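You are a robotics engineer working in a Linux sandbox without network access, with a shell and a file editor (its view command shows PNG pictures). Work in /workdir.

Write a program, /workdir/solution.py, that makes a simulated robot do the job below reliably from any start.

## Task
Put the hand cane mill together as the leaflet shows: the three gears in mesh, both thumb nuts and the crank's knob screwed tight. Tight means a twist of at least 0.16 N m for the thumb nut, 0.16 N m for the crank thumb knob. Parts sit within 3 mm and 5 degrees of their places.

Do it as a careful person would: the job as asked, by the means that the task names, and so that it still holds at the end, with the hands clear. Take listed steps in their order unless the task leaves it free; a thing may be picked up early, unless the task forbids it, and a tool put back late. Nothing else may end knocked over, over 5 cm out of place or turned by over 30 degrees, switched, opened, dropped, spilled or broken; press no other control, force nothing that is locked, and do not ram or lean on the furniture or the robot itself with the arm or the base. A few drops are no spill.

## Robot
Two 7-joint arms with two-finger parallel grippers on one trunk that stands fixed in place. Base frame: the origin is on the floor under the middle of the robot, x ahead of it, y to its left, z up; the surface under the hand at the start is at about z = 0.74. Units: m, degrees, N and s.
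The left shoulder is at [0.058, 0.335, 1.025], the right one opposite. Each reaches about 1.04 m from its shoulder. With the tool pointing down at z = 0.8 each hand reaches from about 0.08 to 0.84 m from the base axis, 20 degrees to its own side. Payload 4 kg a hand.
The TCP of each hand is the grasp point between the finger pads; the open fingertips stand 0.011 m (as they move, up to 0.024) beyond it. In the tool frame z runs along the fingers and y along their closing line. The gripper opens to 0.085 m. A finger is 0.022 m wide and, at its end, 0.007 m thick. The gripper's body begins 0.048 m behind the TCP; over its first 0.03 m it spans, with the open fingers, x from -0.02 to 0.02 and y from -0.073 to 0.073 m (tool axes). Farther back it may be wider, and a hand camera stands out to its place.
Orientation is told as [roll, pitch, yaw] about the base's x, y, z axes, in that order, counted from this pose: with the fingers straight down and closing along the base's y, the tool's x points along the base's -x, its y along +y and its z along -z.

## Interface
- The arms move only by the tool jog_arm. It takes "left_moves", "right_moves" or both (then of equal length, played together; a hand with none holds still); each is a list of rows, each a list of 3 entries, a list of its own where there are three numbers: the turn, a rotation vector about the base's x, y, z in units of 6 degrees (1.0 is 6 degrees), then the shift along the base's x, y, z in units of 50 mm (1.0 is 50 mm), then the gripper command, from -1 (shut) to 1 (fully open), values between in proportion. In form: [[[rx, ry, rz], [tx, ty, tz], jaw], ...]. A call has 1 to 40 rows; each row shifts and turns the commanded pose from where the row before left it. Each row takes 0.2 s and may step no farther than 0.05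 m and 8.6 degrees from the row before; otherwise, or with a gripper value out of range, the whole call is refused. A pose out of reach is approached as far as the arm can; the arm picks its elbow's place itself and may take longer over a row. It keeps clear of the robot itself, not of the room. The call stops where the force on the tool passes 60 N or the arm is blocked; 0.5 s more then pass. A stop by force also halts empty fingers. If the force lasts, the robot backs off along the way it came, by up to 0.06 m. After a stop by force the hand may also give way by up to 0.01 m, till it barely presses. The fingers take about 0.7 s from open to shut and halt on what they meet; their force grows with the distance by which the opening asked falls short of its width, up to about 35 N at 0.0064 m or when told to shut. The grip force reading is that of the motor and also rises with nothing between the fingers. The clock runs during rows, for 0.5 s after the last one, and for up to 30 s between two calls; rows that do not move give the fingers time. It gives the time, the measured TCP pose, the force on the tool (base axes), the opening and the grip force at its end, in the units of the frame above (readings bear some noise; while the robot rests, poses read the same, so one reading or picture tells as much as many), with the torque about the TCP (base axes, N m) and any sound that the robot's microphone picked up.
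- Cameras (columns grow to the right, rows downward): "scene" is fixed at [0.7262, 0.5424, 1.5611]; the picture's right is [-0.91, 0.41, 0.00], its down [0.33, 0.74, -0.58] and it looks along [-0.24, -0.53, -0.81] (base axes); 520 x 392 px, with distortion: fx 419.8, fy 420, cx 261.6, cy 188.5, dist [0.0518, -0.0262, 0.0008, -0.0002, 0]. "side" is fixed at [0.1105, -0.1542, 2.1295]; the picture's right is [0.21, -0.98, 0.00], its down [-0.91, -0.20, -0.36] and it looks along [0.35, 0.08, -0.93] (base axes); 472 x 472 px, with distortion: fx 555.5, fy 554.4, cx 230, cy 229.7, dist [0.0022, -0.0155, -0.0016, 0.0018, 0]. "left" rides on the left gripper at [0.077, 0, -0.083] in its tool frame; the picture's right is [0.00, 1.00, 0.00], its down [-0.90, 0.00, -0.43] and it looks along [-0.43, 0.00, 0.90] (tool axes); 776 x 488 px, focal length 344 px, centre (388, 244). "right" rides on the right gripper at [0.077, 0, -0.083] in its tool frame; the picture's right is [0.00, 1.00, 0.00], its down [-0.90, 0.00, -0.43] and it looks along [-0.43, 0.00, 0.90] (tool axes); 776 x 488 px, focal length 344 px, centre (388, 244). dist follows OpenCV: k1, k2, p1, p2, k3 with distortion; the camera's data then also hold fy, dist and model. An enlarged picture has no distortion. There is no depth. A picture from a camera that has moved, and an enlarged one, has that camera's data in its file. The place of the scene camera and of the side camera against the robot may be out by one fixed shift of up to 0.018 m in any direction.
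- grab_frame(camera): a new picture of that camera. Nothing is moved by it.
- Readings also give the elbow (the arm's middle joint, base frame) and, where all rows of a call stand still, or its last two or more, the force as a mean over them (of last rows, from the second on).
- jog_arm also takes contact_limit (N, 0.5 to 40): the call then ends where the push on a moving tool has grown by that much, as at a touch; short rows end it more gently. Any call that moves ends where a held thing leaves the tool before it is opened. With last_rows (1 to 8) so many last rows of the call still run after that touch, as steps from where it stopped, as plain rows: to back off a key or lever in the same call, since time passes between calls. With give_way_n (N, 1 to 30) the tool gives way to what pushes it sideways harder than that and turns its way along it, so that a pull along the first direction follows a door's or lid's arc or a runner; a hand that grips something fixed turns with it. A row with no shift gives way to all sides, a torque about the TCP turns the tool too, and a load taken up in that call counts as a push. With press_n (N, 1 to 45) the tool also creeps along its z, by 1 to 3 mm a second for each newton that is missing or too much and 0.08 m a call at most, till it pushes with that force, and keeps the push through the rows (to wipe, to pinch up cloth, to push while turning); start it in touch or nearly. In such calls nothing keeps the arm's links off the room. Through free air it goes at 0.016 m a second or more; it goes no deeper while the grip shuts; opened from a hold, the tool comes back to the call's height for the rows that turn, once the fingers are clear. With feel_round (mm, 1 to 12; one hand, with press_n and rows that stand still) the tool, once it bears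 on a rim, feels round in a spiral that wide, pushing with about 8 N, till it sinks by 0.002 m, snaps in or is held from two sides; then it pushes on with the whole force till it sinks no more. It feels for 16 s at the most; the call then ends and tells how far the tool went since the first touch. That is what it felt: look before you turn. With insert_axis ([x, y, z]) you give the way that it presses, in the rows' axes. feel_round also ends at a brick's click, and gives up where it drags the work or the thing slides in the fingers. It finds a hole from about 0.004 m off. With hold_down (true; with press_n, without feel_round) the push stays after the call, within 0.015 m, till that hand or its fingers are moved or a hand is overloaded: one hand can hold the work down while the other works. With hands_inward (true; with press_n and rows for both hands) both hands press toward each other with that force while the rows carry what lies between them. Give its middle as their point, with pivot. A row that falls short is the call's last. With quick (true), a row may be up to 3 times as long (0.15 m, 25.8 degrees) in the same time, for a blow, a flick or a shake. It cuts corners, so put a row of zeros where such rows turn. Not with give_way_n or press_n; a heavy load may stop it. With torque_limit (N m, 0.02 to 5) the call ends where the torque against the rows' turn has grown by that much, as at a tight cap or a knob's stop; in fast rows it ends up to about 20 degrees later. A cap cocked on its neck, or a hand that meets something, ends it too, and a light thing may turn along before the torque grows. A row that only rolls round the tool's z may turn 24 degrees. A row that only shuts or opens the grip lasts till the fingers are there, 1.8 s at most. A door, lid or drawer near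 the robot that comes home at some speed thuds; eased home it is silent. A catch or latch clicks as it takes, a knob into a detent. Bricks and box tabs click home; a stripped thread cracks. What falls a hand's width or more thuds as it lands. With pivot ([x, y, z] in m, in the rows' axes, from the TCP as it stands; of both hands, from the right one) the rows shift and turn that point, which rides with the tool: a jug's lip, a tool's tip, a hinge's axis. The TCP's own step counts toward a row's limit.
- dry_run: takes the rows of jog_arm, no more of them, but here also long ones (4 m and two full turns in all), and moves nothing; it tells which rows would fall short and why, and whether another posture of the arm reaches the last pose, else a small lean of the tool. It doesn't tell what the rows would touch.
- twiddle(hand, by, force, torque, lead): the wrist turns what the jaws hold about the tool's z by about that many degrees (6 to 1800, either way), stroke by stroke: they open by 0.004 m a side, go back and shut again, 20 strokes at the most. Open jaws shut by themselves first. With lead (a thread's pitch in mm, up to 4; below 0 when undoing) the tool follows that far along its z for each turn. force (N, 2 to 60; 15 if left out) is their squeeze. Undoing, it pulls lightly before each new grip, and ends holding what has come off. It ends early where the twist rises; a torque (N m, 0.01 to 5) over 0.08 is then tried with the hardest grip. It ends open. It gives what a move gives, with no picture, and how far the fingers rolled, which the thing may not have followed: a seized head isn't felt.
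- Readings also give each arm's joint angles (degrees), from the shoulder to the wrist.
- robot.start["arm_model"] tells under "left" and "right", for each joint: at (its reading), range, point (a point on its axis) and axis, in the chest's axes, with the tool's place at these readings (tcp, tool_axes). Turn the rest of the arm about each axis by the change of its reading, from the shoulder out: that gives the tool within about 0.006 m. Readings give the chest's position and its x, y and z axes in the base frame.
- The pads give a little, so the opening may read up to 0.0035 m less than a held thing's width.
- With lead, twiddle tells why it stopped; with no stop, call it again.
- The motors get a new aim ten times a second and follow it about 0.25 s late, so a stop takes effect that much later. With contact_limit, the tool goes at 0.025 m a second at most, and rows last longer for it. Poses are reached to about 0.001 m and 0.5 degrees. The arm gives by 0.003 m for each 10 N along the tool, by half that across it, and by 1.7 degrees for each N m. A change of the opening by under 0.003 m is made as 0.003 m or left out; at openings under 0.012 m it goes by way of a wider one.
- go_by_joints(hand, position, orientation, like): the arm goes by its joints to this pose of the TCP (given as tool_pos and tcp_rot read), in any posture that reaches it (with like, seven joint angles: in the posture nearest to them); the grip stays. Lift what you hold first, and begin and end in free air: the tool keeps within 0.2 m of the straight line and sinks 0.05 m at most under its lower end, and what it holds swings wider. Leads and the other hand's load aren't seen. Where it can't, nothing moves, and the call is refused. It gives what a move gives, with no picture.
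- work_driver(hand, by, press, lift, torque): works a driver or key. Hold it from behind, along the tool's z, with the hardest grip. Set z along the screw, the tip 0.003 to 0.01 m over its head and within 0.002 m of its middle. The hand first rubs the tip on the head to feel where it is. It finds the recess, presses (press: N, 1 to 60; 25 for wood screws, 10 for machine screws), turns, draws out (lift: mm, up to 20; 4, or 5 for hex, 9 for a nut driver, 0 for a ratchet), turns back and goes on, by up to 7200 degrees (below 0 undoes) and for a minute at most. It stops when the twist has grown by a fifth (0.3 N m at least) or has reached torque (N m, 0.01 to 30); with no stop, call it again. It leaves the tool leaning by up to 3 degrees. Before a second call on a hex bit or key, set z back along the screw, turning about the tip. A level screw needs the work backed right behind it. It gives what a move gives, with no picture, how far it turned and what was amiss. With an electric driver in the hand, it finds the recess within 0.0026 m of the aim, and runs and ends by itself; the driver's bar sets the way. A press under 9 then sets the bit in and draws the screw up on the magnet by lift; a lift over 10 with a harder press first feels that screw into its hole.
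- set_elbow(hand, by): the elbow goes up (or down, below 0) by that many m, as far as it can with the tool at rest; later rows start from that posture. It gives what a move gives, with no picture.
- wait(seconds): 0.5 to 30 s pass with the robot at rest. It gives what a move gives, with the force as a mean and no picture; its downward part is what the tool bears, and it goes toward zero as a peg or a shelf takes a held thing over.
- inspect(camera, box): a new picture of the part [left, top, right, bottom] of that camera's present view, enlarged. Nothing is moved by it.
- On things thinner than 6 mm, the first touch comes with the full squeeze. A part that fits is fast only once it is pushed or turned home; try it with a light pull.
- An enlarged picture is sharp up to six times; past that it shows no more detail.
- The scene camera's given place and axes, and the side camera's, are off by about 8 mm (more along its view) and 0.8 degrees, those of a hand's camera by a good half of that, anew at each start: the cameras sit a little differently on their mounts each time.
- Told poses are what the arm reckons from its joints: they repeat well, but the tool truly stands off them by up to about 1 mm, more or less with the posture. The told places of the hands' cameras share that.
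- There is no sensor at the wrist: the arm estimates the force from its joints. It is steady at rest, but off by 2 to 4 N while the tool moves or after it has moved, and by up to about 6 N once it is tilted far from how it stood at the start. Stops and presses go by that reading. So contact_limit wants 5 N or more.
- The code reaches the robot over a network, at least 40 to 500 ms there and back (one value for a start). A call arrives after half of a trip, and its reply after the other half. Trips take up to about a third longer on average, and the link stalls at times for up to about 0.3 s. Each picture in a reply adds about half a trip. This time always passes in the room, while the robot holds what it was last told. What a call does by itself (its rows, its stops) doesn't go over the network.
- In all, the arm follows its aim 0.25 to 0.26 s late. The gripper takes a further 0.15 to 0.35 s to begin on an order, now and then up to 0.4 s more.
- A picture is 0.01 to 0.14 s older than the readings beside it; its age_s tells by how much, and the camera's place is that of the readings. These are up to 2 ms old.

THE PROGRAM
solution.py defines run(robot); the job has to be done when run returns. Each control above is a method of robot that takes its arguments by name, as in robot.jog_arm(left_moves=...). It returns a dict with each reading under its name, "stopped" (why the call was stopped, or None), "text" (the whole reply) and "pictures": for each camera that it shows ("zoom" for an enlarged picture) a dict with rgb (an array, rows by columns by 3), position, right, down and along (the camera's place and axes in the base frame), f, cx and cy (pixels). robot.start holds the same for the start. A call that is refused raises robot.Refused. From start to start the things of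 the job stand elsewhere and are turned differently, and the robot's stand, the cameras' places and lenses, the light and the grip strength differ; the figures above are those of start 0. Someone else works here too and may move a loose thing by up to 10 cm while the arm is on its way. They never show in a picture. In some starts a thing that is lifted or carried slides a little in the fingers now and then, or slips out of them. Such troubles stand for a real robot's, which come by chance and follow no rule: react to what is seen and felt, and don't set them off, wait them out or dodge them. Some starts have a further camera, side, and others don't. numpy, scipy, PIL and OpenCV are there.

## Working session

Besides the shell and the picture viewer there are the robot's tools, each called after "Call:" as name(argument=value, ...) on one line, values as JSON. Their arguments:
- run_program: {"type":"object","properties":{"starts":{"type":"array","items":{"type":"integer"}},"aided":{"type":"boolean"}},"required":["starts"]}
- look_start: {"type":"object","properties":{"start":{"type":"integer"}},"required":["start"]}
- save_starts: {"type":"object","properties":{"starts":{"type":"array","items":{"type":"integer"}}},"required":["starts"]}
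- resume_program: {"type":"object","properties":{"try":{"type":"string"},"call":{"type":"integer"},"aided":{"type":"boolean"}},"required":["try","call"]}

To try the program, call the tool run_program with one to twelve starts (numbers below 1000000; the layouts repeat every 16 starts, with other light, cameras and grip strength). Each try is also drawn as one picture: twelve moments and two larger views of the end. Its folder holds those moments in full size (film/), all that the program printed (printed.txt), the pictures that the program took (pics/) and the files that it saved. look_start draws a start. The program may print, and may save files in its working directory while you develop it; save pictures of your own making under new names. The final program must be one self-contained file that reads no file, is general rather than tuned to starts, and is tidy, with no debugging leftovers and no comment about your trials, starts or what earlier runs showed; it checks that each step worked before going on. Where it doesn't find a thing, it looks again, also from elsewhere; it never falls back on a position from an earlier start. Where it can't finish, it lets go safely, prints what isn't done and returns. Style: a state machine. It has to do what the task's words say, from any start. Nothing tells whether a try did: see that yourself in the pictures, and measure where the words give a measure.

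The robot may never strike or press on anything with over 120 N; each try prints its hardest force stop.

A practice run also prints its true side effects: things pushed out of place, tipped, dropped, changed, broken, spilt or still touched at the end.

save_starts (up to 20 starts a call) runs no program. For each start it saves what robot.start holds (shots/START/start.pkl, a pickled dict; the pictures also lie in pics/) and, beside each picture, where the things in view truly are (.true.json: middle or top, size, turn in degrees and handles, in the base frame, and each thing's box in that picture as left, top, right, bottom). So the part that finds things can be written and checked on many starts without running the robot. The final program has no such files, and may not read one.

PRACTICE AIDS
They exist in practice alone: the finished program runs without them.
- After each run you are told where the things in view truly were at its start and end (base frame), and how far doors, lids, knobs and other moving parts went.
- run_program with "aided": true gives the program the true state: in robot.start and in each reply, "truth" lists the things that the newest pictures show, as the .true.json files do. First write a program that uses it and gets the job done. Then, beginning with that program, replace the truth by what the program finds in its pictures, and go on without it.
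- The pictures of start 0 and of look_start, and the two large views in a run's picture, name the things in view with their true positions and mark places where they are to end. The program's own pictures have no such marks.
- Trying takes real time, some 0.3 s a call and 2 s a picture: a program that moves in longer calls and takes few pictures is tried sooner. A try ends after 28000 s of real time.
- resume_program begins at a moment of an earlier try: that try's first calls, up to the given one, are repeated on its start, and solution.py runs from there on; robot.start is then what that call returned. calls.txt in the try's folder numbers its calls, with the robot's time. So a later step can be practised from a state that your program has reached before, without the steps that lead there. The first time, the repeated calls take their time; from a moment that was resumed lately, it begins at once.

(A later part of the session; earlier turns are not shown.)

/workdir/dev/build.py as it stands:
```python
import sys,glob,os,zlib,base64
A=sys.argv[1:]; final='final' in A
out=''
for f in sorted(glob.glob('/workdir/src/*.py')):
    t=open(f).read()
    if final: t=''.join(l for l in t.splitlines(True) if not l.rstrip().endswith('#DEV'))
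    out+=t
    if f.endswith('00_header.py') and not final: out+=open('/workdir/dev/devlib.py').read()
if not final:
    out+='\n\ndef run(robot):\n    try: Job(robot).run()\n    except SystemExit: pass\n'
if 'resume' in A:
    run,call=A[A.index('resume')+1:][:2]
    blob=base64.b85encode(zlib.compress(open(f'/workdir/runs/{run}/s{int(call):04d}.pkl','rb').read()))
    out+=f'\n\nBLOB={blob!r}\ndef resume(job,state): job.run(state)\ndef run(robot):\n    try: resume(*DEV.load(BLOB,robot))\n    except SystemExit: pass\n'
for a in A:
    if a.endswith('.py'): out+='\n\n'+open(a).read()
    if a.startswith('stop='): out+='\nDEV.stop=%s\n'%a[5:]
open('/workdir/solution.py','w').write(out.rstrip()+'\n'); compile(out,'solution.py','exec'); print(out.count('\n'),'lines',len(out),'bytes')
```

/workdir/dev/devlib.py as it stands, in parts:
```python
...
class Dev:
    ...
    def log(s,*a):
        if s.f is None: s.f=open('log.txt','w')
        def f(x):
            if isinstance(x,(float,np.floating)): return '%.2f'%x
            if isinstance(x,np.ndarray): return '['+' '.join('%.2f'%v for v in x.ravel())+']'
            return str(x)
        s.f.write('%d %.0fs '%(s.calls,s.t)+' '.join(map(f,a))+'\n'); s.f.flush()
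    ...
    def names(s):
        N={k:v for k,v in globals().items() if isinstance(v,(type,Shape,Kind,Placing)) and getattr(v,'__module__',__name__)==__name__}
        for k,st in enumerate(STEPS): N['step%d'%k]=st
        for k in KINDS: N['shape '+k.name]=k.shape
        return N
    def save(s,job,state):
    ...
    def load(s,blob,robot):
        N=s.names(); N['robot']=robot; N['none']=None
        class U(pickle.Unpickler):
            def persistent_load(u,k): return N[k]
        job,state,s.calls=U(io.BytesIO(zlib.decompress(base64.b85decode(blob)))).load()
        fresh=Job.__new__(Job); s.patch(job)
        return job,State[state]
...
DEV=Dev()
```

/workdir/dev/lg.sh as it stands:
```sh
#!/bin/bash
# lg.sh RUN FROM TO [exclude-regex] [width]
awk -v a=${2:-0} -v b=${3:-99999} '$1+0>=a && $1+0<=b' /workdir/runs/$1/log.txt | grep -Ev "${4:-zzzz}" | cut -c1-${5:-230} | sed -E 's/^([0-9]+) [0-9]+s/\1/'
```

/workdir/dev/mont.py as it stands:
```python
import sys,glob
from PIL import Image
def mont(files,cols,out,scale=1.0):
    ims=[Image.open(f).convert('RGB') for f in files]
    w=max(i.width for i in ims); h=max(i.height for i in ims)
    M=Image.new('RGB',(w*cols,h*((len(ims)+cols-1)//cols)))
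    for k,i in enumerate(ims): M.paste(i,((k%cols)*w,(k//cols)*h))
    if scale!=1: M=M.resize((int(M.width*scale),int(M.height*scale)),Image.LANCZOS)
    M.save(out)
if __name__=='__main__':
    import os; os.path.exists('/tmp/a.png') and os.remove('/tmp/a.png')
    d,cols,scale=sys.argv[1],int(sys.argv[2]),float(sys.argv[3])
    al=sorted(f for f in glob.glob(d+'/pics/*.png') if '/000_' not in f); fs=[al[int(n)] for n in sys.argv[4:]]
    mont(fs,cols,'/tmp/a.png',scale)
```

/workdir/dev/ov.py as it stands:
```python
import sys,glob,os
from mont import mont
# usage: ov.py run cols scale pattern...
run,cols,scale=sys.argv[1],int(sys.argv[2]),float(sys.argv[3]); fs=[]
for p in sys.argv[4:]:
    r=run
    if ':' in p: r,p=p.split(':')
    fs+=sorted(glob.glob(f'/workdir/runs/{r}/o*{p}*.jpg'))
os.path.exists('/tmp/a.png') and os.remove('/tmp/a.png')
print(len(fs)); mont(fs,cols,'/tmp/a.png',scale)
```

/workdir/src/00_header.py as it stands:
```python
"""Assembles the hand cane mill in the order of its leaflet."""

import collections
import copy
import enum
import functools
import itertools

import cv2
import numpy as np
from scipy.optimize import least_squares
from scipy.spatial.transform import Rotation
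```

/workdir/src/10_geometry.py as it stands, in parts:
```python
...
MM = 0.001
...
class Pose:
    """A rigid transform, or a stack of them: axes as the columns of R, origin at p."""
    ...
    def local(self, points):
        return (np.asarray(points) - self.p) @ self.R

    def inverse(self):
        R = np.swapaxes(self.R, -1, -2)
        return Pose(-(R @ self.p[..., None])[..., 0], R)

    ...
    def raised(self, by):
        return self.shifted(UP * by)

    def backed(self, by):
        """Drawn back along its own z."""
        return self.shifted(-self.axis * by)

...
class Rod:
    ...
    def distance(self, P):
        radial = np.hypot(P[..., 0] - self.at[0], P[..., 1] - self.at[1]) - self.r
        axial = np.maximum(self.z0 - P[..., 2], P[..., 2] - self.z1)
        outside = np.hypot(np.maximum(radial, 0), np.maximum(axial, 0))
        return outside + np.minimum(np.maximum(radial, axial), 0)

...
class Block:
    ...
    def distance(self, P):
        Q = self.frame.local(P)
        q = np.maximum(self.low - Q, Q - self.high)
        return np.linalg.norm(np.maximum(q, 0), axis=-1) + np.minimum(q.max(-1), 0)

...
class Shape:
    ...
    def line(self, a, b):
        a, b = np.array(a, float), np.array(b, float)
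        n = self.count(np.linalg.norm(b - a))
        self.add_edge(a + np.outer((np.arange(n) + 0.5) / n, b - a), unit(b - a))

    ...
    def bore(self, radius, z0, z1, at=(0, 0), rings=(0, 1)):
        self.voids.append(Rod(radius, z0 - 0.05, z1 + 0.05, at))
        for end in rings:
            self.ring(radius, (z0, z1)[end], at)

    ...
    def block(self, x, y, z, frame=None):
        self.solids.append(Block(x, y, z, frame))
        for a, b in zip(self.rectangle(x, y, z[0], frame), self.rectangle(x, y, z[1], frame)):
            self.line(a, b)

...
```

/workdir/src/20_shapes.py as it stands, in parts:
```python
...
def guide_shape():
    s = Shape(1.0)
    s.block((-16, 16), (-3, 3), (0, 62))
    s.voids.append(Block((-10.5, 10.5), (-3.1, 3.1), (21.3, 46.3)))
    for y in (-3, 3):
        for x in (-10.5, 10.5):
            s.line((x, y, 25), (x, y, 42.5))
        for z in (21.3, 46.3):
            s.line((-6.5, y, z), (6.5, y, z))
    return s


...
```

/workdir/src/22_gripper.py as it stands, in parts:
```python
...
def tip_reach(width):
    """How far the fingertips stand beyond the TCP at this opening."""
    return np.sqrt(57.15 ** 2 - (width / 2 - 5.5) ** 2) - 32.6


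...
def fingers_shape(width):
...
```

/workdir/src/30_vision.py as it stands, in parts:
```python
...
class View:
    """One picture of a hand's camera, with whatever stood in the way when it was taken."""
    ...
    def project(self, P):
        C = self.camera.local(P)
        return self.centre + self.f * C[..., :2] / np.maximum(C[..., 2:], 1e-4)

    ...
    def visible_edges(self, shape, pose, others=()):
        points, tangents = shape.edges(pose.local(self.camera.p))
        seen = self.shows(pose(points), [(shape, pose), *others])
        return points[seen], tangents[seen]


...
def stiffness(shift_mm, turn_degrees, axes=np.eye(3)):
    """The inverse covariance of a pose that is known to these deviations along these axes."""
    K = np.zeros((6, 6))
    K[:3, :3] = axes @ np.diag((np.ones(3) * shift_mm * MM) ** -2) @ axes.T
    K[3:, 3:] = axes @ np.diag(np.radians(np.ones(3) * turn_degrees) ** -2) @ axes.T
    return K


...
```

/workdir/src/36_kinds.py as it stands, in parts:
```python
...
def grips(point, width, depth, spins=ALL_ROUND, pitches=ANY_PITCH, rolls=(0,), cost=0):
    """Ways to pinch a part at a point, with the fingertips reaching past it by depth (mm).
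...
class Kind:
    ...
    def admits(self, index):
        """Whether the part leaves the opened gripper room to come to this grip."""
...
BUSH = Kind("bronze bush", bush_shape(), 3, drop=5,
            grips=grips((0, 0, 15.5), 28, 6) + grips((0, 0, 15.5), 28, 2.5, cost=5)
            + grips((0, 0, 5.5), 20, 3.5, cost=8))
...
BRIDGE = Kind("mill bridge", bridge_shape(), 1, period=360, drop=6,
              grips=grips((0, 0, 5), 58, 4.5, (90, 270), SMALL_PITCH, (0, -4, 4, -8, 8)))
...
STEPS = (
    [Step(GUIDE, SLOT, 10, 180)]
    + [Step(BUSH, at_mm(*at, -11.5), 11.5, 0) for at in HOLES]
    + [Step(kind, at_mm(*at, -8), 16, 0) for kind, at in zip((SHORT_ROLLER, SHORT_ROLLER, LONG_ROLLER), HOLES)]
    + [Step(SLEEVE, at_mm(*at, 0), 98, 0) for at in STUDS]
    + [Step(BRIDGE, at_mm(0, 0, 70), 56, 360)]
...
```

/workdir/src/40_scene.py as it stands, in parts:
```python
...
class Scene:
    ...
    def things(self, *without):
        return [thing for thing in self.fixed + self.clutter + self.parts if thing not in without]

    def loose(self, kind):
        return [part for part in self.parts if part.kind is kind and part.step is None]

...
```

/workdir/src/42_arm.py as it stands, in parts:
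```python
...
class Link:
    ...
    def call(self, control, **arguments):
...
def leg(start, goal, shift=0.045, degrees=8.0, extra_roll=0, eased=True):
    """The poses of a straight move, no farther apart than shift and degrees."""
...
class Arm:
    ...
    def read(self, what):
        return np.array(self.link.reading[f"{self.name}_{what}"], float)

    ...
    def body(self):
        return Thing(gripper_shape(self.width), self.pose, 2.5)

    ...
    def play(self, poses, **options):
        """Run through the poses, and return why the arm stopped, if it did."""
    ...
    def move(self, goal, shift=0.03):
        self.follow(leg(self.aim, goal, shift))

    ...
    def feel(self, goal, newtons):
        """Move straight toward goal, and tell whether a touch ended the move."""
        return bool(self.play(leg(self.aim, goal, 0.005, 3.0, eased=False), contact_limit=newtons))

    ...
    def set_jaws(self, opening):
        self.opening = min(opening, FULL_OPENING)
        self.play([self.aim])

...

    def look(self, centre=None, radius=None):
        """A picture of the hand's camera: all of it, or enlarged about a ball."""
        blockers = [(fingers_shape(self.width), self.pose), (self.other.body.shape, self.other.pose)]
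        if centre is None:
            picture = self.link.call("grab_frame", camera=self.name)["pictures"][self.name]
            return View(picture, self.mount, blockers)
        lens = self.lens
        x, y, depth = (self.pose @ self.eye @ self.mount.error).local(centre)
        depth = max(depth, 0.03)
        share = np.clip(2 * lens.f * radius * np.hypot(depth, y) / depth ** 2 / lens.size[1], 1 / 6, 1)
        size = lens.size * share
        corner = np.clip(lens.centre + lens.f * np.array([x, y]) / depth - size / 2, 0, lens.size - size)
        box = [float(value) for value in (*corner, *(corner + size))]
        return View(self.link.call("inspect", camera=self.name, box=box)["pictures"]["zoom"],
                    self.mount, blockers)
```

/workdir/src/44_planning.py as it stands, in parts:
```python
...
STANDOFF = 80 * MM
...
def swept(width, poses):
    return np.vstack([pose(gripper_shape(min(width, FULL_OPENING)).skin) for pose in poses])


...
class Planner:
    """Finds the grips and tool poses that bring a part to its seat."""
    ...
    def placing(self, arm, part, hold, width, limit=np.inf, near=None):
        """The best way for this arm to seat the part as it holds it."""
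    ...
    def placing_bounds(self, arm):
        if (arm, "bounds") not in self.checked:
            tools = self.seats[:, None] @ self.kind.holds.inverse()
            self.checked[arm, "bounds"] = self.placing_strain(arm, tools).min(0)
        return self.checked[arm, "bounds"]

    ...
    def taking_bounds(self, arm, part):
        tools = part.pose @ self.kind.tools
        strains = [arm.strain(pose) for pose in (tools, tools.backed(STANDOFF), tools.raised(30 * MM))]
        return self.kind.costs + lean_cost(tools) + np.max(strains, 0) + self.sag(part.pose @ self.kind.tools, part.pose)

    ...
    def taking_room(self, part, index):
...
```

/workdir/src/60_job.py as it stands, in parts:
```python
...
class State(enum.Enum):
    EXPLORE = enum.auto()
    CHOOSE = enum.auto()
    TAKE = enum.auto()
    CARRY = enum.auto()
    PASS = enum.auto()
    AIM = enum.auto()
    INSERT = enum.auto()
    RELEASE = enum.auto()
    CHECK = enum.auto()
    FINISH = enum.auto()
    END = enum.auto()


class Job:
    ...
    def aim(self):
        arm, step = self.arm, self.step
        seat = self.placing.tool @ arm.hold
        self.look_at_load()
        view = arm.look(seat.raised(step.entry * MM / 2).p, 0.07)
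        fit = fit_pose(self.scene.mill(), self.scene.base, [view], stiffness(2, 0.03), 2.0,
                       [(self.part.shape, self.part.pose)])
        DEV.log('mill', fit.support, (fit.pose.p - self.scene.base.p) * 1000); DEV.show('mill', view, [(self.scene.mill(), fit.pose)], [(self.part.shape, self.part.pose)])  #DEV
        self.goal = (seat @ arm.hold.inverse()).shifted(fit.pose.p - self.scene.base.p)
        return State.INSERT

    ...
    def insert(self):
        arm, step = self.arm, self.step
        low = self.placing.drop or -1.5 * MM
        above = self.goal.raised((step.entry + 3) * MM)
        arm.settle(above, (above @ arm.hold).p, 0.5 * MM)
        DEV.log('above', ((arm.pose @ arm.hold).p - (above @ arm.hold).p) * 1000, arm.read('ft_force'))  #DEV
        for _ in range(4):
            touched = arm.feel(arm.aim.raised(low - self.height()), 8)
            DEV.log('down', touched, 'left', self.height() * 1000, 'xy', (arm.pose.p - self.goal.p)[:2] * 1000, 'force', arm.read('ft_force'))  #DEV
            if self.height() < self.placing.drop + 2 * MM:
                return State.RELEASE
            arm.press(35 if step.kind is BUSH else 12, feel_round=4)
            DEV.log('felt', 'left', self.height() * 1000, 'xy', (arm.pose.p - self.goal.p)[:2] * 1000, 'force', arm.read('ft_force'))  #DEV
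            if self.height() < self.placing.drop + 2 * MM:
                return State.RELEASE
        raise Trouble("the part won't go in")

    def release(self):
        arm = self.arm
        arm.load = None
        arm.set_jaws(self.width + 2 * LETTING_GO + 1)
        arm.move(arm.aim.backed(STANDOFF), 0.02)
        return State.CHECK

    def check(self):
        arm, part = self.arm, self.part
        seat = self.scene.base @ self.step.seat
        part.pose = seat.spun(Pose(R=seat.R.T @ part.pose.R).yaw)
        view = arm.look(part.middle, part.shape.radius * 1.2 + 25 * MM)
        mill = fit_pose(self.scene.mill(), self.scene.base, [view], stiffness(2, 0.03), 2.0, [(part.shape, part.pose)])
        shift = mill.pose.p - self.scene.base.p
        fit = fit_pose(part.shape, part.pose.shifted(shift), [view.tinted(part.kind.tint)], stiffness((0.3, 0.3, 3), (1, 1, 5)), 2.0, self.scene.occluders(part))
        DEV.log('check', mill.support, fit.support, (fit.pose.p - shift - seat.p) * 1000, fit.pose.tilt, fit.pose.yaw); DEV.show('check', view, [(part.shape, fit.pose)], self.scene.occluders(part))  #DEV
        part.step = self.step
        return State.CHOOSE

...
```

```bash
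cd /workdir/dev && python3 ov.py 010_start0 3 0.66 0088 0092 0100 0119 010_start4:0099 010_start4:0193 010_start4:0212 010_start4:0213 010_start4:0237 010_start4:0269; ls ../runs/010_start4/*.jpg | xargs -n1 basename | tr '\n' ' '; ./lg.sh 010_start4 77 999 '==|joints|at grip|placing|refit|lifted|shut|above|text' 200
```

```text
9
o0012_calib.jpg o0015_calib.jpg o0018_calib.jpg o0053_calib.jpg o0056_calib.jpg o0059_calib.jpg o0083_take.jpg o0088_hold.jpg o0092_hold.jpg o0093_mill.jpg o0099_check.jpg o0103_take.jpg o0108_hold.jpg o0111_hold.jpg o0112_mill.jpg o0117_check.jpg o0121_take.jpg o0126_hold.jpg o0129_hold.jpg o0130_mill.jpg o0136_check.jpg o0140_take.jpg o0145_hold.jpg o0148_hold.jpg o0149_mill.jpg o0155_check.jpg o0159_take.jpg o0164_hold.jpg o0167_hold.jpg o0168_mill.jpg o0173_check.jpg o0179_take.jpg o0184_hold.jpg o0187_hold.jpg o0188_mill.jpg o0198_check.jpg o0204_take.jpg o0209_hold.jpg o0212_hold.jpg o0213_mill.jpg o0225_check.jpg o0229_take.jpg o0234_hold.jpg o0237_hold.jpg o0238_mill.jpg o0244_check.jpg o0248_take.jpg o0253_hold.jpg o0256_hold.jpg o0257_mill.jpg o0269_check.jpg 77 parts 16
77 plan cane guide right cost 3.58 width 6 lean 0.00 at [618.00 20.00 748.00]
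88    held same 0.85 178 [-1.07 -0.72 0.51] [-0.35 -0.64 -0.83] moved 0.85 177 [-1.33 -0.74 0.82] [-0.34 -0.66 -0.81]
92    held same 0.33 178 [-0.03 0.18 0.52] [0.59 -0.13 2.14] moved 0.51 163 [-19.10 0.26 10.47] [1.60 -8.99 -0.69]
93 mill 0.60 [-0.08 -0.31 -0.86]
96 down False left -1.18 xy [-0.54 0.37] force [-0.90 0.00 -0.20]
99 check 0.64 0.73 [-0.17 0.05 6.74] 1.96 141.20
99 plan bronze bush right cost 6.18 width 28 lean 0.00 at [337.00 132.00 740.25]
108    held same 0.77 253 [0.01 -0.46 0.31] [-0.42 0.07 0.00] moved 0.77 254 [-0.02 -0.43 0.34] [-0.54 0.06 0.04]
111    held same 0.84 255 [0.38 1.07 0.07] [-0.05 -0.20 -0.03] moved 0.83 255 [0.95 1.11 -0.70] [-0.17 -0.46 -6.09]
112 mill 0.69 [0.26 -0.11 -0.67]
114 down False left 4.55 xy [-0.14 -0.52] force [-0.40 0.20 -0.70]
117 check 0.80 0.84 [-0.25 0.09 -0.17] 0.48 -48.89
117 plan bronze bush right cost 5.24 width 28 lean 0.00 at [507.00 -41.00 748.25]
126    held same 0.86 249 [-0.09 -0.41 0.41] [0.14 0.14 -0.01] moved 0.85 249 [-0.10 -0.44 0.42] [0.23 0.15 -0.04]
129    held same 0.84 247 [0.16 0.22 2.38] [0.03 -0.02 -0.03] moved 0.86 240 [0.06 0.24 2.49] [-0.01 -0.08 -0.08]
130 mill 0.51 [-0.12 -0.06 -0.53]
132 down True left 9.81 xy [0.28 0.05] force [0.40 -0.10 -0.40]
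133 felt left 5.71 xy [-0.02 1.45] force [1.40 -1.50 4.10]
136 check 0.76 0.90 [-0.35 0.55 5.99] 1.12 75.48
136 plan bronze bush right cost 7.23 width 28 lean 0.00 at [393.00 117.00 740.25]
145    held same 0.78 250 [-0.82 -1.07 0.80] [-0.15 0.10 0.00] moved 0.78 249 [-0.89 -1.08 0.88] [-0.13 0.05 0.02]
148    held same 0.78 249 [0.94 0.08 -0.40] [0.05 0.02 0.01] moved 0.78 251 [1.57 0.07 -1.23] [0.08 -0.14 5.59]
149 mill 0.29 [-0.92 0.83 1.65]
152 down False left 5.02 xy [0.60 0.07] force [0.60 -0.30 -0.60]
155 check 0.50 0.87 [0.18 0.37 -0.13] 0.35 -44.21
155 plan short roller right cost 10.33 width 14 lean 10.00 at [718.00 0.00 749.00]
164    held same 0.60 463 [0.41 -0.08 0.44] [-0.00 0.50 0.79] moved 0.60 463 [0.48 -0.10 0.61] [-0.01 0.62 0.88]
167    held same 0.63 459 [0.31 0.04 0.09] [0.06 0.10 0.04] moved 0.63 458 [0.33 0.04 0.15] [0.07 0.14 0.03]
168 mill 0.56 [0.03 0.43 0.34]
170 down False left -1.00 xy [-0.02 -0.22] force [-1.50 -0.50 -3.60]
173 check 0.44 0.64 [-0.09 0.11 1.29] 0.16 -104.13
173 plan short roller left cost 10.66 width 14 lean 10.00 at [791.00 207.00 740.00]
184    held same 0.54 470 [-0.18 -0.63 0.72] [0.23 0.15 0.84] moved 0.54 470 [-0.19 -0.74 0.91] [0.33 0.22 0.73]
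187    held same 0.45 474 [0.44 0.43 0.94] [-0.12 -0.08 -0.88] moved 0.52 465 [-0.68 0.77 4.24] [0.27 0.27 -3.72]
188 mill 0.39 [-0.75 0.46 -0.41]
192 down True left 8.25 xy [0.47 0.13] force [-0.50 -0.70 -3.40]
193 felt left 4.15 xy [0.27 0.33] force [-2.20 -3.60 2.30]
194 down False left 3.65 xy [1.47 0.53] force [-1.80 -3.70 8.70]
195 felt left 1.45 xy [1.87 -3.17] force [4.50 2.50 2.00]
198 check 0.35 0.58 [0.22 0.24 1.51] 2.84 -53.26
198 plan long roller right cost 20.51 width 10 lean 15.00 at [661.00 83.00 748.00]
209    held same 0.55 399 [0.26 -0.31 -0.04] [-0.22 0.32 -0.24] moved 0.56 399 [0.29 -0.33 -0.03] [-0.29 0.34 0.02]
212    held same 0.52 404 [0.55 0.38 -0.27] [0.43 0.28 -1.11] moved 0.54 398 [2.16 0.96 -4.37] [-1.38 0.15 3.50]
213 mill 0.45 [-0.27 0.26 -4.00]
215 down True left 3.99 xy [0.34 0.60] force [0.80 -0.20 -2.40]
216 felt left 3.29 xy [0.64 0.80] force [-1.50 -1.30 4.60]
217 down False left 3.19 xy [1.04 1.10] force [-2.40 -1.50 10.50]
218 felt left 2.69 xy [0.94 1.40] force [0.10 -0.90 2.30]
219 down True left 2.69 xy [0.64 0.80] force [0.20 -1.10 -0.60]
220 felt left 2.19 xy [0.54 1.40] force [-0.80 -0.60 3.50]
221 down False left 2.19 xy [0.44 1.30] force [-1.90 -1.00 7.80]
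222 felt left 1.49 xy [0.44 1.40] force [-0.60 -2.10 3.30]
225 check 0.46 0.62 [-0.15 0.32 2.29] 0.47 -147.65
225 plan spacer sleeve right cost 4.03 width 18 lean 0.00 at [582.00 105.00 748.00]
234    held same 0.86 190 [-0.17 -0.00 0.11] [-0.13 0.05 -0.00] moved 0.87 189 [0.22 -0.01 -0.53] [-0.14 -0.12 7.03]
237    held same 0.85 210 [1.05 0.71 0.01] [0.03 -0.08 0.00] moved 0.85 210 [1.10 0.71 -0.06] [0.03 -0.10 -2.52]
238 mill 0.46 [-0.28 -0.06 1.03]
241 down False left -1.50 xy [-0.21 0.22] force [0.40 -0.20 -0.50]
244 check 0.44 0.89 [-0.29 -0.06 1.43] 0.71 -37.23
244 plan spacer sleeve right cost 13.49 width 18 lean 10.00 at [601.00 184.00 748.00]
253    held same 0.74 222 [0.10 0.01 0.02] [-0.49 0.12 -0.08] moved 0.74 222 [0.10 0.02 0.02] [-0.67 0.13 0.81]
256    held same 0.70 206 [0.55 -0.93 0.24] [0.02 0.03 0.01] moved 0.70 206 [0.54 -0.94 0.28] [0.02 0.05 0.10]
257 mill 0.39 [-0.31 0.53 0.30]
261 down True left 41.28 xy [0.04 0.71] force [0.70 -0.10 0.20]
262 felt left 38.98 xy [0.44 0.71] force [-7.10 -16.20 8.80]
263 down True left 39.88 xy [0.54 0.81] force [-1.20 -0.80 0.60]
264 felt left 38.08 xy [-1.56 0.31] force [11.20 -4.80 5.40]
265 down True left 38.58 xy [-1.66 0.31] force [0.50 -1.20 0.60]
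266 felt left -1.82 xy [-1.16 -0.29] force [-0.10 -0.10 0.90]
269 check 0.35 0.76 [0.00 0.10 1.71] 0.73 111.70
269 TROUBLE no grip is found for the mill bridge
```

View /tmp/a.png

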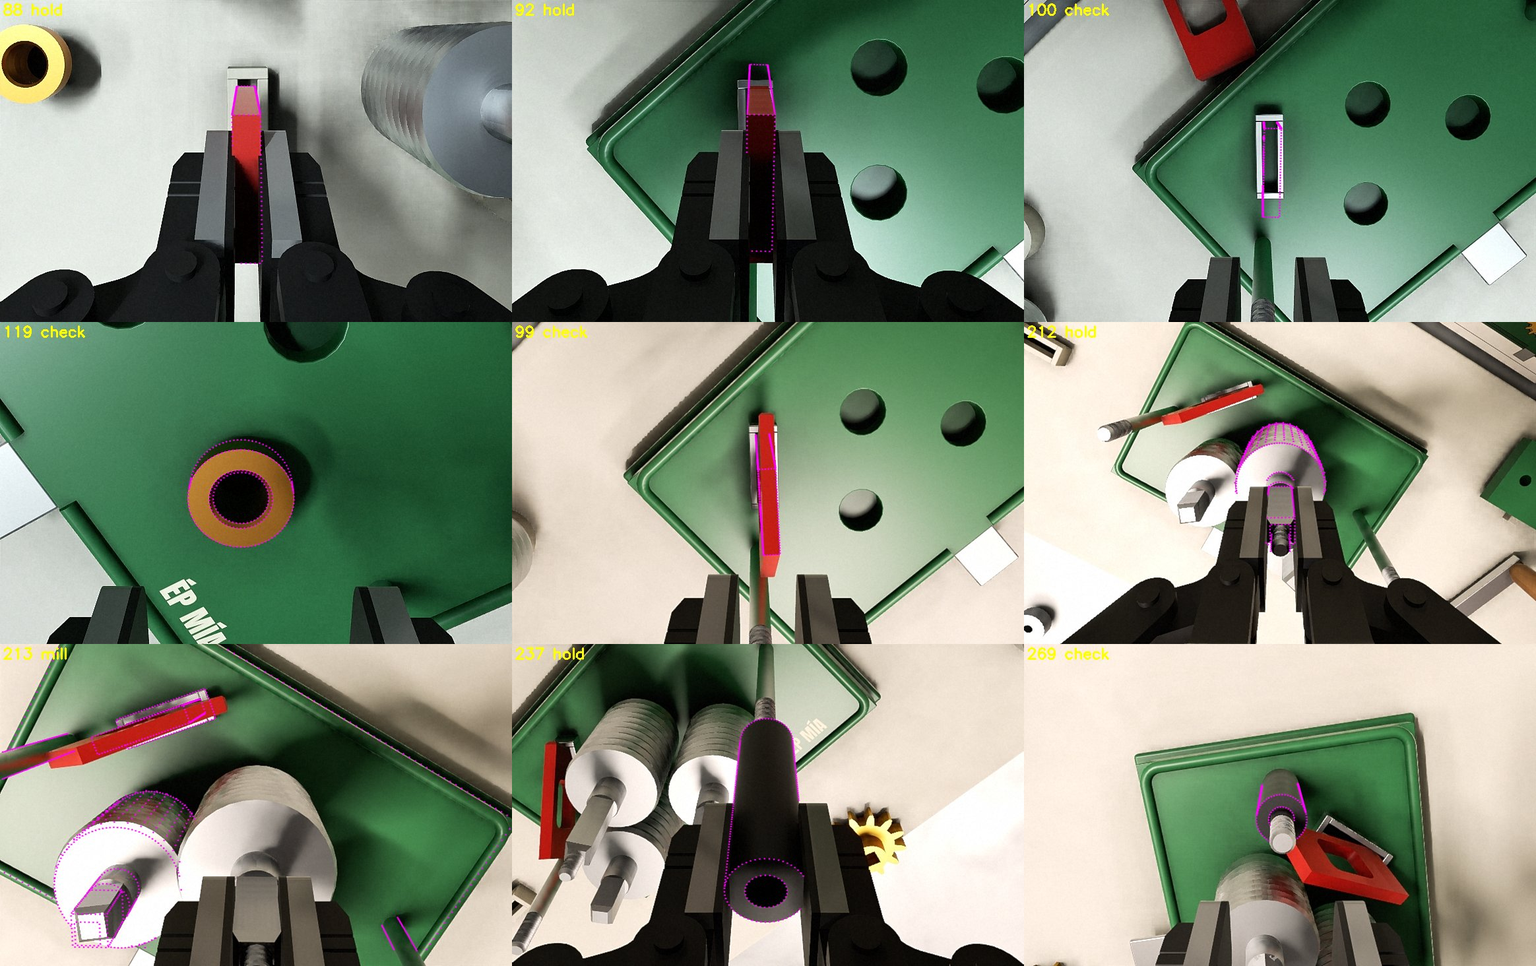

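```bash
cd /workdir
cat > dev/off.py <<'E'
import sys,glob,os,types,zlib,base64,json
import numpy as np
np.set_printoptions(precision=3,suppress=True,linewidth=160)
src=''
for f in sorted(glob.glob('/workdir/src/*.py')):
    src+=open(f).read()
    if f.endswith('00_header.py'): src+=open('/workdir/dev/devlib.py').read()
open('/tmp/off_src.py','w').write(src)
exec(compile(src,'/tmp/off_src.py','exec'))
DEV.f=sys.stdout; DEV.show=lambda *a,**k:None
from PIL import Image
def state(run,call):
    job,st=DEV.load(base64.b85encode(zlib.compress(open(f'/workdir/runs/{run}/s{call:04d}.pkl','rb').read())),None); return job
def overlay(view,items,scale=1,crop=False,others=()):
    im=cv2.resize(view.rgb,None,fx=scale,fy=scale,interpolation=cv2.INTER_CUBIC).copy(); U=[]
    for s,pose in items:
        P,T=view.visible_edges(s,pose,others)
        uv=(view.project(pose(P))+0.5)*scale-0.5; U.append(uv)
        for u in uv: cv2.circle(im,(int(round(u[0]*8)),int(round(u[1]*8))),5,(255,0,255),-1,cv2.LINE_AA,3)
    if crop and sum(map(len,U)):
        U=np.vstack(U); a=np.maximum(U.min(0)-25,0).astype(int); b=(U.max(0)+25).astype(int); im=im[a[1]:b[1],a[0]:b[0]]
    return im
def sheet(ims,cols,out='/tmp/a.png',width=None):
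    rows=[]
    for i in range(0,len(ims),cols):
        r=ims[i:i+cols]; h=max(x.shape[0] for x in r)
        rows.append(np.hstack([np.pad(x,((0,h-x.shape[0]),(0,2),(0,0))) for x in r]))
    w=max(r.shape[1] for r in rows)
    M=np.vstack([np.pad(r,((0,2),(0,w-r.shape[1]),(0,0))) for r in rows])
    if width and M.shape[1]>width: M=cv2.resize(M,None,fx=width/M.shape[1],fy=width/M.shape[1],interpolation=cv2.INTER_AREA)
    Image.fromarray(M).save(out)
E
python3 - <<'E'
p='/workdir/dev/devlib.py'; t=open(p).read()
t=t.replace("and getattr(v,'__module__',__name__)==__name__}","and getattr(v,'__module__',__name__)==__name__}")
open(p,'w').write(t)
p='/workdir/src/42_arm.py'; t=open(p).read()
a=t.index('    def look(self')
t=t[:a]+'''    def look(self, centre=None, radius=None):
        """A picture of the hand's camera: all of it, or enlarged about a ball."""
        if centre is None:
            picture = self.link.call("grab_frame", camera=self.name)["pictures"][self.name]
        else:
            picture = self.link.call("inspect", camera=self.name, box=self.box(centre, radius))["pictures"]["zoom"]
        view = View(picture, self.mount, [(fingers_shape(self.width), self.pose), (self.other.body.shape, self.other.pose)])
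        view.told.p = self.pose(self.eye.p)
        return view

    def box(self, centre, radius):
        lens = self.lens
        x, y, depth = (self.pose @ self.eye @ self.mount.error).local(centre)
        depth = max(depth, 0.03)
        share = np.clip(2 * lens.f * radius * np.hypot(depth, y) / depth ** 2 / lens.size[1], 1 / 6, 1)
        size = lens.size * share
        corner = np.clip(lens.centre + lens.f * np.array([x, y]) / depth - size / 2, 0, lens.size - size)
        return [float(value) for value in (*corner, *(corner + size))]


'''
t=t.replace('''        return bool(self.play(leg(self.aim, goal, 0.005, 3.0, eased=False), contact_limit=newtons))''','''        return bool(self.play(leg(self.aim, goal, 0.005, 3.0, eased=False) + [goal] * 2, contact_limit=newtons))''')
open(p,'w').write(t)
p='/workdir/src/20_shapes.py'; t=open(p).read()
t=t.replace('''    s.block((-16, 16), (-3, 3), (0, 62))
''','''    s.block((-16, 16), (-3, 3), (0, 62))
    s.spacing = 0.2
    for x, z in itertools.product((-16, 16), (0, 62)):
        s.line((x, -2.5, z), (x, 2.5, z))
    s.spacing = 1.0
''')
open(p,'w').write(t)
E
cd dev && cat > t23.py <<'E'
from off import *
job=state('010_start4',269); sc=job.scene; step=STEPS[9]; pl=Planner(sc,step,sc.base@step.seat); part=sc.loose(BRIDGE)[0]; arm=job.arms[1]
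tb=pl.taking_bounds(arm,part); pb=pl.placing_bounds(arm)
for k in np.argsort(tb+pb)[:6]:
    g=BRIDGE.grips[k]; print(k,tb[k],pb[k],BRIDGE.admits(int(k)),pl.taking_room(part,int(k)),pl.placing(arm,part,g.hold,g.width).cost)
    tool=pl.seats[0]@g.hold.inverse()
    for d in (0,6):
        P=swept(64,[tool.raised(d*MM)]); print('  ',d,[(getattr(getattr(t,'kind',0),'name','-'),round(t.distance(P)*1000,1)) for t in sc.things(part) if t.distance(P)<.008])
    P=swept(68,[part.pose@g.tool]); print('  take',[(getattr(getattr(t,'kind',0),'name','-'),round(t.distance(P)*1000,1)) for t in sc.things(part) if t.distance(P)<.008])
E
python3 t23.py
```

```text
35 2.8326910779030046 2.036332893402863 True 3.2709869286646605 inf
   0 [('long roller', np.float64(4.0)), ('short roller', np.float64(5.4)), ('short roller', np.float64(5.4))]
   6 [('long roller', np.float64(7.0))]
  take [('mill crank', np.float64(5.2))]
40 5.195763602215113 4.433469976155213 True inf inf
   0 [('long roller', np.float64(3.0)), ('short roller', np.float64(4.9)), ('short roller', np.float64(6.0))]
   6 [('long roller', np.float64(7.0))]
  take [('mill crank', np.float64(2.0))]
45 5.462038077495212 4.654390321429618 True 0.0 inf
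   0 [('long roller', np.float64(3.0)), ('short roller', np.float64(6.0)), ('short roller', np.float64(4.9))]
   6 [('long roller', np.float64(7.0))]
  take []
0 2.588232369699399 8.58565376923808 True 3.2709869286646605 inf
   0 [('long roller', np.float64(4.0)), ('short roller', np.float64(5.4)), ('short roller', np.float64(5.4))]
   6 [('long roller', np.float64(7.0))]
  take [('mill crank', np.float64(5.2))]
5 4.953348022690692 9.031373898277002 True 0.0 inf
   0 [('long roller', np.float64(3.0)), ('short roller', np.float64(6.0)), ('short roller', np.float64(4.9))]
   6 [('long roller', np.float64(7.0))]
  take []
50 7.555705492999834 6.845225354281445 True inf inf
   0 [('long roller', np.float64(2.1)), ('short roller', np.float64(4.7)), ('short roller', np.float64(6.8))]
   6 [('long roller', np.float64(7.0))]
  take [('mill crank', np.float64(-1.1))]
```

```bash
cd /workdir && python3 - <<'E'
p='/workdir/src/60_job.py'; t=open(p).read()
t=t.replace('''    RELEASE = enum.auto()
''','''    RELEASE = enum.auto()
    PRESS = enum.auto()
''')
t=t.replace('''        for _ in range(4):
            touched''','''        for attempt in range(4):
            touched''')
t=t.replace('''            arm.press(35 if step.kind is BUSH else 12, feel_round=4)
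''','''            if step.kind is BUSH and attempt == 0:
                arm.press(30)
            else:
                arm.press(12, feel_round=3)
''')
t=t.replace('''        arm.move(arm.aim.backed(STANDOFF), 0.02)
        return State.CHECK
''','''        if self.step.kind is BUSH:
            return State.PRESS
        arm.move(arm.aim.backed(STANDOFF), 0.02)
        return State.CHECK

    def press(self):
        """Push a bush home with the fingertips, one on each side of its bore."""
        arm, opening = self.arm, 15
        top = (self.goal @ arm.hold).raised(19.5 * MM).p
        tool = Pose(top, self.goal.R).backed(tip_reach(opening) * MM)
        tool = tool.raised(top[2] - tool(fingers_shape(opening).hull)[:, 2].min())
        arm.move(arm.aim.backed(25 * MM), 0.02)
        arm.set_jaws(opening)
        arm.move(tool.raised(14 * MM))
        arm.feel(tool.raised(-3 * MM), 8)
        DEV.log('press touch', (arm.pose.p - tool.p) * 1000, arm.read('ft_force'))  #DEV
        arm.press(45, 10)
        DEV.log('pressed', (arm.pose.p - tool.p) * 1000, arm.read('ft_force'))  #DEV
        arm.move(tool.raised(5 * MM), 0.01)
        arm.opening = 40
        arm.move(arm.aim.backed(STANDOFF - 20 * MM), 0.02)
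        return State.CHECK
''')
t=t.replace('''        part.step = self.step
''','''        part.step, part.margin = self.step, 1.2 * MM
''')
t=t.replace('''[view], stiffness(2, 0.03), 2.0,
                       [(self.part''','''[view], stiffness(0.8, 0.03), 1.2,
                       [(self.part''').replace('[view], stiffness(2, 0.03), 2.0, [(part.shape','[view], stiffness(0.8, 0.03), 1.2, [(part.shape')
open(p,'w').write(t)
E
python3 dev/build.py stop=10
```

```text
1919 lines 83612 bytes
```

Call:
run_program(starts=[4,8,15], aided=true)

```text
start 4: the program ran to its end; ended at 183 s after 105 calls; force stops 0; side effects: none; picture: runs/011_start4/film.png
truly, at the start (base frame, m): bronze bush middle [0.337, 0.132, 0.75], turned 36.0 degrees; long roller middle [0.661, 0.083, 0.815], turned -108.0 degrees; brass gear middle [0.477, -0.21, 0.759], turned -16.0 degrees; bronze bush middle [0.393, 0.117, 0.75], turned -69.0 degrees; short roller middle [0.791, 0.207, 0.795], turned -32.0 degrees; brass gear middle [0.417, -0.417, 0.751], turned 158.0 degrees; bronze bush middle [0.507, -0.041, 0.758], turned 92.0 degrees; short roller middle [0.718, 0.0, 0.804], turned -90.0 degrees; brass gear middle [0.536, -0.523, 0.759], turned 155.0 degrees; cane guide middle [0.618, 0.02, 0.779], turned -90.0 degrees; mill bridge middle [0.718, -0.445, 0.761], turned -90.0 degrees; spacer sleeve middle [0.601, 0.184, 0.783], turned 76.0 degrees; spacer sleeve middle [0.582, 0.105, 0.783], turned 57.0 degrees; mill crank middle [0.586, -0.394, 0.776], turned -16.0 degrees; thumb nut middle [0.374, -0.068, 0.747], turned -178.0 degrees; thumb nut middle [0.495, 0.032, 0.755], turned -11.0 degrees
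truly, at the end (base frame, m): bronze bush middle [0.305, 0.225, 0.75], turned 35.0 degrees; long roller middle [0.661, 0.083, 0.815], turned -109.0 degrees; brass gear middle [0.477, -0.21, 0.759], turned -16.0 degrees; bronze bush middle [0.393, 0.117, 0.75], turned -69.0 degrees; short roller middle [0.791, 0.207, 0.795], turned -32.0 degrees; brass gear middle [0.417, -0.417, 0.751], turned 158.0 degrees; bronze bush middle [0.507, -0.041, 0.758], turned 92.0 degrees; short roller middle [0.718, 0.0, 0.804], turned -90.0 degrees; brass gear middle [0.536, -0.523, 0.759], turned 155.0 degrees; cane guide middle [0.659, -0.13, 0.801], turned 139.0 degrees; mill bridge middle [0.718, -0.445, 0.761], turned -90.0 degrees; spacer sleeve middle [0.601, 0.184, 0.783], turned 76.0 degrees; spacer sleeve middle [0.582, 0.105, 0.783], turned 57.0 degrees; mill crank middle [0.586, -0.394, 0.776], turned -17.0 degrees; thumb nut middle [0.374, -0.068, 0.747], turned -178.0 degrees; thumb nut middle [0.495, 0.032, 0.755], turned -11.0 degrees

start 8: the program ran to its end; ended at 184 s after 121 calls; force stops 0; side effects: cm bush2 is still touched; picture: runs/011_start8/film.png
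truly, at the start (base frame, m): bronze bush middle [0.44, 0.079, 0.75], turned 84.0 degrees; long roller middle [0.686, 0.106, 0.815], turned 35.0 degrees; brass gear middle [0.421, -0.339, 0.751], turned -21.0 degrees; bronze bush middle [0.389, 0.084, 0.75], turned 70.0 degrees; short roller middle [0.606, 0.24, 0.795], turned -11.0 degrees; brass gear middle [0.549, -0.494, 0.759], turned 27.0 degrees; bronze bush middle [0.542, 0.026, 0.758], turned 89.0 degrees; short roller middle [0.681, -0.008, 0.803], turned -5.0 degrees; brass gear middle [0.377, -0.428, 0.751], turned -157.0 degrees; cane guide middle [0.618, 0.02, 0.779], turned -90.0 degrees; mill bridge middle [0.718, -0.445, 0.761], turned -90.0 degrees; spacer sleeve middle [0.797, 0.117, 0.775], turned 172.0 degrees; spacer sleeve middle [0.582, 0.119, 0.783], turned -11.0 degrees; mill crank middle [0.613, -0.399, 0.776], turned -90.0 degrees; thumb nut middle [0.47, -0.045, 0.755], turned 167.0 degrees; thumb nut middle [0.424, -0.099, 0.747], turned 111.0 degrees
truly, at the end (base frame, m): bronze bush middle [0.44, 0.079, 0.75], turned 84.0 degrees; long roller middle [0.686, 0.106, 0.815], turned 35.0 degrees; brass gear middle [0.421, -0.339, 0.751], turned -21.0 degrees; bronze bush middle [0.389, 0.084, 0.75], turned 70.0 degrees; short roller middle [0.606, 0.24, 0.795], turned -11.0 degrees; brass gear middle [0.549, -0.494, 0.759], turned 27.0 degrees; bronze bush middle [0.611, -0.211, 0.768], turned 30.0 degrees; short roller middle [0.681, -0.008, 0.803], turned -5.0 degrees; brass gear middle [0.377, -0.428, 0.751], turned -157.0 degrees; cane guide middle [0.659, -0.13, 0.801], turned 138.0 degrees; mill bridge middle [0.718, -0.445, 0.761], turned -90.0 degrees; spacer sleeve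 middle [0.797, 0.117, 0.775], turned 172.0 degrees; spacer sleeve middle [0.582, 0.119, 0.783], turned -11.0 degrees; mill crank middle [0.613, -0.399, 0.776], turned -90.0 degrees; thumb nut middle [0.47, -0.045, 0.755], turned 167.0 degrees; thumb nut middle [0.424, -0.099, 0.747], turned 111.0 degrees

start 15: the program ran to its end; ended at 513 s after 288 calls; force stops 0; side effects: none; picture: runs/011_start15/film.png
truly, at the start (base frame, m): bronze bush middle [0.49, 0.216, 0.75], turned -53.0 degrees; long roller middle [0.838, 0.243, 0.807], turned 59.0 degrees; brass gear middle [0.529, -0.179, 0.759], turned 25.0 degrees; bronze bush middle [0.542, 0.226, 0.758], turned 101.0 degrees; short roller middle [0.69, 0.187, 0.803], turned -62.0 degrees; brass gear middle [0.572, -0.412, 0.759], turned 37.0 degrees; bronze bush middle [0.512, 0.14, 0.758], turned -64.0 degrees; short roller middle [0.736, 0.071, 0.803], turned 58.0 degrees; brass gear middle [0.454, -0.313, 0.751], turned -150.0 degrees; cane guide middle [0.668, 0.12, 0.779], turned -90.0 degrees; mill bridge middle [0.768, -0.345, 0.761], turned -90.0 degrees; spacer sleeve middle [0.636, 0.27, 0.783], turned -120.0 degrees; spacer sleeve middle [0.753, 0.208, 0.783], turned 126.0 degrees; mill crank middle [0.663, -0.299, 0.776], turned -90.0 degrees; thumb nut middle [0.625, 0.133, 0.755], turned 6.0 degrees; thumb nut middle [0.475, -0.08, 0.747], turned 26.0 degrees
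truly, at the end (base frame, m): bronze bush middle [0.661, -0.048, 0.769], turned -75.0 degrees; long roller middle [0.696, -0.079, 0.829], turned 60.0 degrees; brass gear middle [0.529, -0.179, 0.759], turned 25.0 degrees; bronze bush middle [0.697, -0.079, 0.768], turned 72.0 degrees; short roller middle [0.66, -0.11, 0.817], turned -75.0 degrees; brass gear middle [0.572, -0.412, 0.759], turned 37.0 degrees; bronze bush middle [0.661, -0.11, 0.768], turned -61.0 degrees; short roller middle [0.661, -0.048, 0.818], turned 60.0 degrees; brass gear middle [0.454, -0.313, 0.751], turned -150.0 degrees; cane guide middle [0.71, -0.03, 0.801], turned -40.0 degrees; mill bridge middle [0.679, -0.08, 0.845], turned -90.0 degrees; spacer sleeve middle [0.678, 0.002, 0.805], turned -161.0 degrees; spacer sleeve middle [0.678, -0.161, 0.805], turned 85.0 degrees; mill crank middle [0.663, -0.299, 0.776], turned -90.0 degrees; thumb nut middle [0.625, 0.133, 0.755], turned 6.0 degrees; thumb nut middle [0.475, -0.08, 0.747], turned 26.0 degrees
```

```bash
cd /workdir && dev/lg.sh 011_start8 100 999 '==|joints|at grip|placing|lifted|shut|above' 260; dev/lg.sh 011_start15 77 999 '==|joints|at grip|placing|refit|lifted|shut|above|text' 200 | sed -E 's/ moved.*//'; grep -h "calib [lr]" runs/011_start*/log.txt | cut -c1-170
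```

```text
103 refit 0.94 [-0.32 0.49 0.01] [0.05 0.03 -3.81]
108    held same 0.91 240 [-0.16 -0.04 0.41] [0.02 0.02 0.00] moved 0.91 240 [-0.18 -0.05 0.44] [0.03 0.01 -0.02]
111    held same 0.88 240 [-0.22 0.19 -0.17] [-0.05 -0.15 -0.01] moved 0.88 240 [-0.24 0.20 -0.15] [-0.08 -0.17 -0.03]
112 mill 0.70 [0.29 -0.11 0.12]
114 down False left 4.88 xy [-0.01 -0.16] force [-1.40 2.10 1.10]
119 press touch [0.06 -0.26 0.12] [-3.70 1.70 5.60]
120 pressed [0.56 2.14 -0.18] [-16.10 -0.70 46.40]
121    stopped jog_arm stopped in row 3 (right hand): the held thing left the tool; the commanded pose is now the measured one
121 TROUBLE the right arm was stopped: stopped in row 3 (right hand): the held thing left the tool; the commanded pose is now the measured one
77 parts 16
77 plan cane guide left cost 13.44 width 6 lean 10.00 at [668.00 120.00 748.00]
86    held same 0.86 248 [-0.85 0.18 -0.37] [-0.09 -0.67 0.48]
89    held same 0.80 248 [-0.60 -0.16 -0.07] [0.13 -0.21 0.17]
90 mill 0.68 [-0.64 -0.26 -0.12]
92 down False left -1.13 xy [0.00 0.35] force [0.80 -1.50 2.80]
95 check 0.73 0.86 [0.04 0.08 0.07] 0.37 -40.64
95 plan bronze bush right cost 6.16 width 28 lean 0.00 at [512.00 140.00 748.25]
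106    held same 0.84 272 [0.01 0.00 0.29] [-0.07 0.21 0.00]
109    held same 0.85 267 [0.11 -0.24 -0.02] [0.05 0.01 0.01]
110 mill 0.70 [0.15 -0.26 0.34]
112 down False left 4.28 xy [0.20 0.25] force [1.40 0.50 2.50]
117 press touch [0.07 -0.09 -0.56] [-0.10 -0.60 5.80]
118 pressed [0.27 0.01 -0.56] [-16.90 -7.60 45.10]
121 check 0.84 0.82 [-0.26 0.55 0.42] 0.38 -60.46
121 plan bronze bush right cost 10.50 width 28 lean 0.00 at [490.00 216.00 740.25]
130    held same 0.86 239 [-0.23 -0.00 0.43] [0.11 -0.15 0.00]
133    held same 0.87 240 [-0.01 -0.04 -0.07] [0.03 -0.08 0.00]
134 mill 0.75 [0.30 -0.25 0.11]
136 down False left 8.25 xy [0.55 0.28] force [0.20 -1.40 5.90]
137 felt left 1.95 xy [0.55 1.08] force [-5.60 -5.70 25.10]
142 press touch [-0.57 0.67 3.34] [0.60 0.10 2.80]
143 pressed [2.13 1.87 -8.56] [-11.60 -8.10 46.10]
146 check 0.79 0.89 [-0.02 0.34 1.76] 4.75 -72.49
146 plan bronze bush right cost 20.19 width 28 lean 10.00 at [542.00 226.00 748.25]
155    held same 0.87 255 [-0.50 -0.29 0.08] [0.64 -0.38 0.18]
158    held same 0.84 256 [-0.07 -0.06 -0.05] [0.21 -0.13 0.05]
159 mill 0.58 [0.15 -0.20 -0.83]
161 down False left 5.12 xy [0.12 0.04] force [1.00 -0.70 0.90]
166 press touch [-0.29 0.12 4.15] [-0.10 -0.20 1.40]
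167 pressed [0.51 0.92 -0.25] [-19.80 -8.20 45.90]
170 check 0.58 0.88 [0.48 0.09 -0.41] 0.33 75.08
170 plan short roller left cost 16.30 width 14 lean 10.00 at [690.00 187.00 748.00]
181    held same 0.54 437 [0.15 -0.25 0.67] [0.34 0.41 0.00]
184    held same 0.51 436 [0.26 0.01 0.59] [-0.09 0.31 0.70]
185 mill 0.47 [-0.05 -0.23 -0.15]
189 down False left -1.10 xy [-0.03 -0.01] force [-1.10 -1.90 -0.50]
192 check 0.46 0.55 [0.11 0.22 1.24] 0.09 -75.37
192 plan short roller left cost 10.46 width 14 lean 10.00 at [736.00 71.00 748.00]
201    held same 0.53 438 [0.58 -0.45 1.11] [0.51 0.57 -0.10]
204    held same 0.57 437 [-0.26 -0.03 0.66] [0.11 0.20 -0.41]
205 mill 0.58 [-0.62 -0.17 -1.54]
209 down False left 1.02 xy [-0.36 -0.41] force [1.40 -1.50 3.90]
212 check 0.52 0.59 [-0.12 -0.16 2.50] 0.71 59.94
212 plan long roller left cost 27.15 width 10 lean 22.00 at [838.00 243.00 740.00]
221    held same 0.52 320 [0.10 0.22 0.95] [0.22 0.34 -0.55]
224    held same 0.47 330 [0.09 -0.22 0.67] [-0.15 0.22 0.32]
225 mill 0.57 [-0.37 -0.55 -1.54]
229 down False left 0.03 xy [0.28 -0.10] force [-0.70 -2.00 1.40]
232 check 0.50 0.63 [0.41 -0.21 6.72] 0.11 60.25
232 plan spacer sleeve left cost 30.94 width 18 lean 22.00 at [753.00 208.00 748.00]
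241    held same 0.65 141 [-1.09 -0.45 2.07] [0.49 0.25 0.17]
244    held same 0.47 147 [0.10 0.12 0.21] [-0.09 0.16 -0.02]
245 mill 0.62 [-0.42 0.33 -1.48]
247 down False left -1.09 xy [0.19 -0.12] force [0.90 -2.40 4.00]
250 check 0.51 0.84 [0.01 -0.00 -3.17] 0.17 89.96
250 plan spacer sleeve left cost 10.51 width 18 lean 10.00 at [636.00 270.00 748.00]
259    held same 0.86 191 [-1.65 0.15 1.58] [-0.09 -0.37 -0.04]
262    held same 0.72 192 [-0.10 0.34 0.42] [-0.10 0.12 -0.02]
263 mill 0.55 [-0.70 -0.32 -0.89]
265 down False left -1.44 xy [-0.02 0.17] force [1.00 -1.50 3.70]
268 check 0.52 0.76 [-0.03 -0.07 -1.15] 0.33 -150.29
268 plan mill bridge right cost 17.49 width 58 lean 4.00 at [768.00 -345.00 756.00]
279    held same 0.47 412 [-0.53 -0.30 -1.22] [0.72 -0.60 0.17]
282    held same 0.79 408 [0.12 0.03 -0.14] [-0.04 0.09 -0.04]
283 mill 0.56 [0.25 -0.12 -2.02]
285 down False left 6.35 xy [0.17 -0.20] force [1.10 0.30 -1.50]
288 check 0.57 0.72 [0.53 -0.11 -0.06] 0.23 -0.09
18 40s calib right mount [1.51 0.37 -4.07] [-0.52 0.16 0.37] base [677.80 -79.56 770.05] -0.14 discord 0.63
59 102s calib left mount [0.75 0.27 -6.17] [-0.40 0.43 0.05] base [677.18 -80.32 768.92] -0.04 discord 0.47
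18 40s calib right mount [0.10 -2.45 4.80] [0.02 -0.09 -0.23] base [628.44 -179.32 769.97] 0.30 discord 0.73
59 99s calib left mount [-0.22 -1.32 3.54] [-0.09 0.36 0.47] base [627.25 -179.76 769.29] -0.40 discord 1.35
18 37s calib right mount [-1.49 4.94 1.82] [-0.48 0.07 -0.41] base [627.64 -179.64 769.41] 0.29 discord 0.62
59 88s calib left mount [-1.57 -1.24 -4.05] [0.20 -0.14 0.23] base [627.85 -179.87 770.21] 0.01 discord 0.60
```

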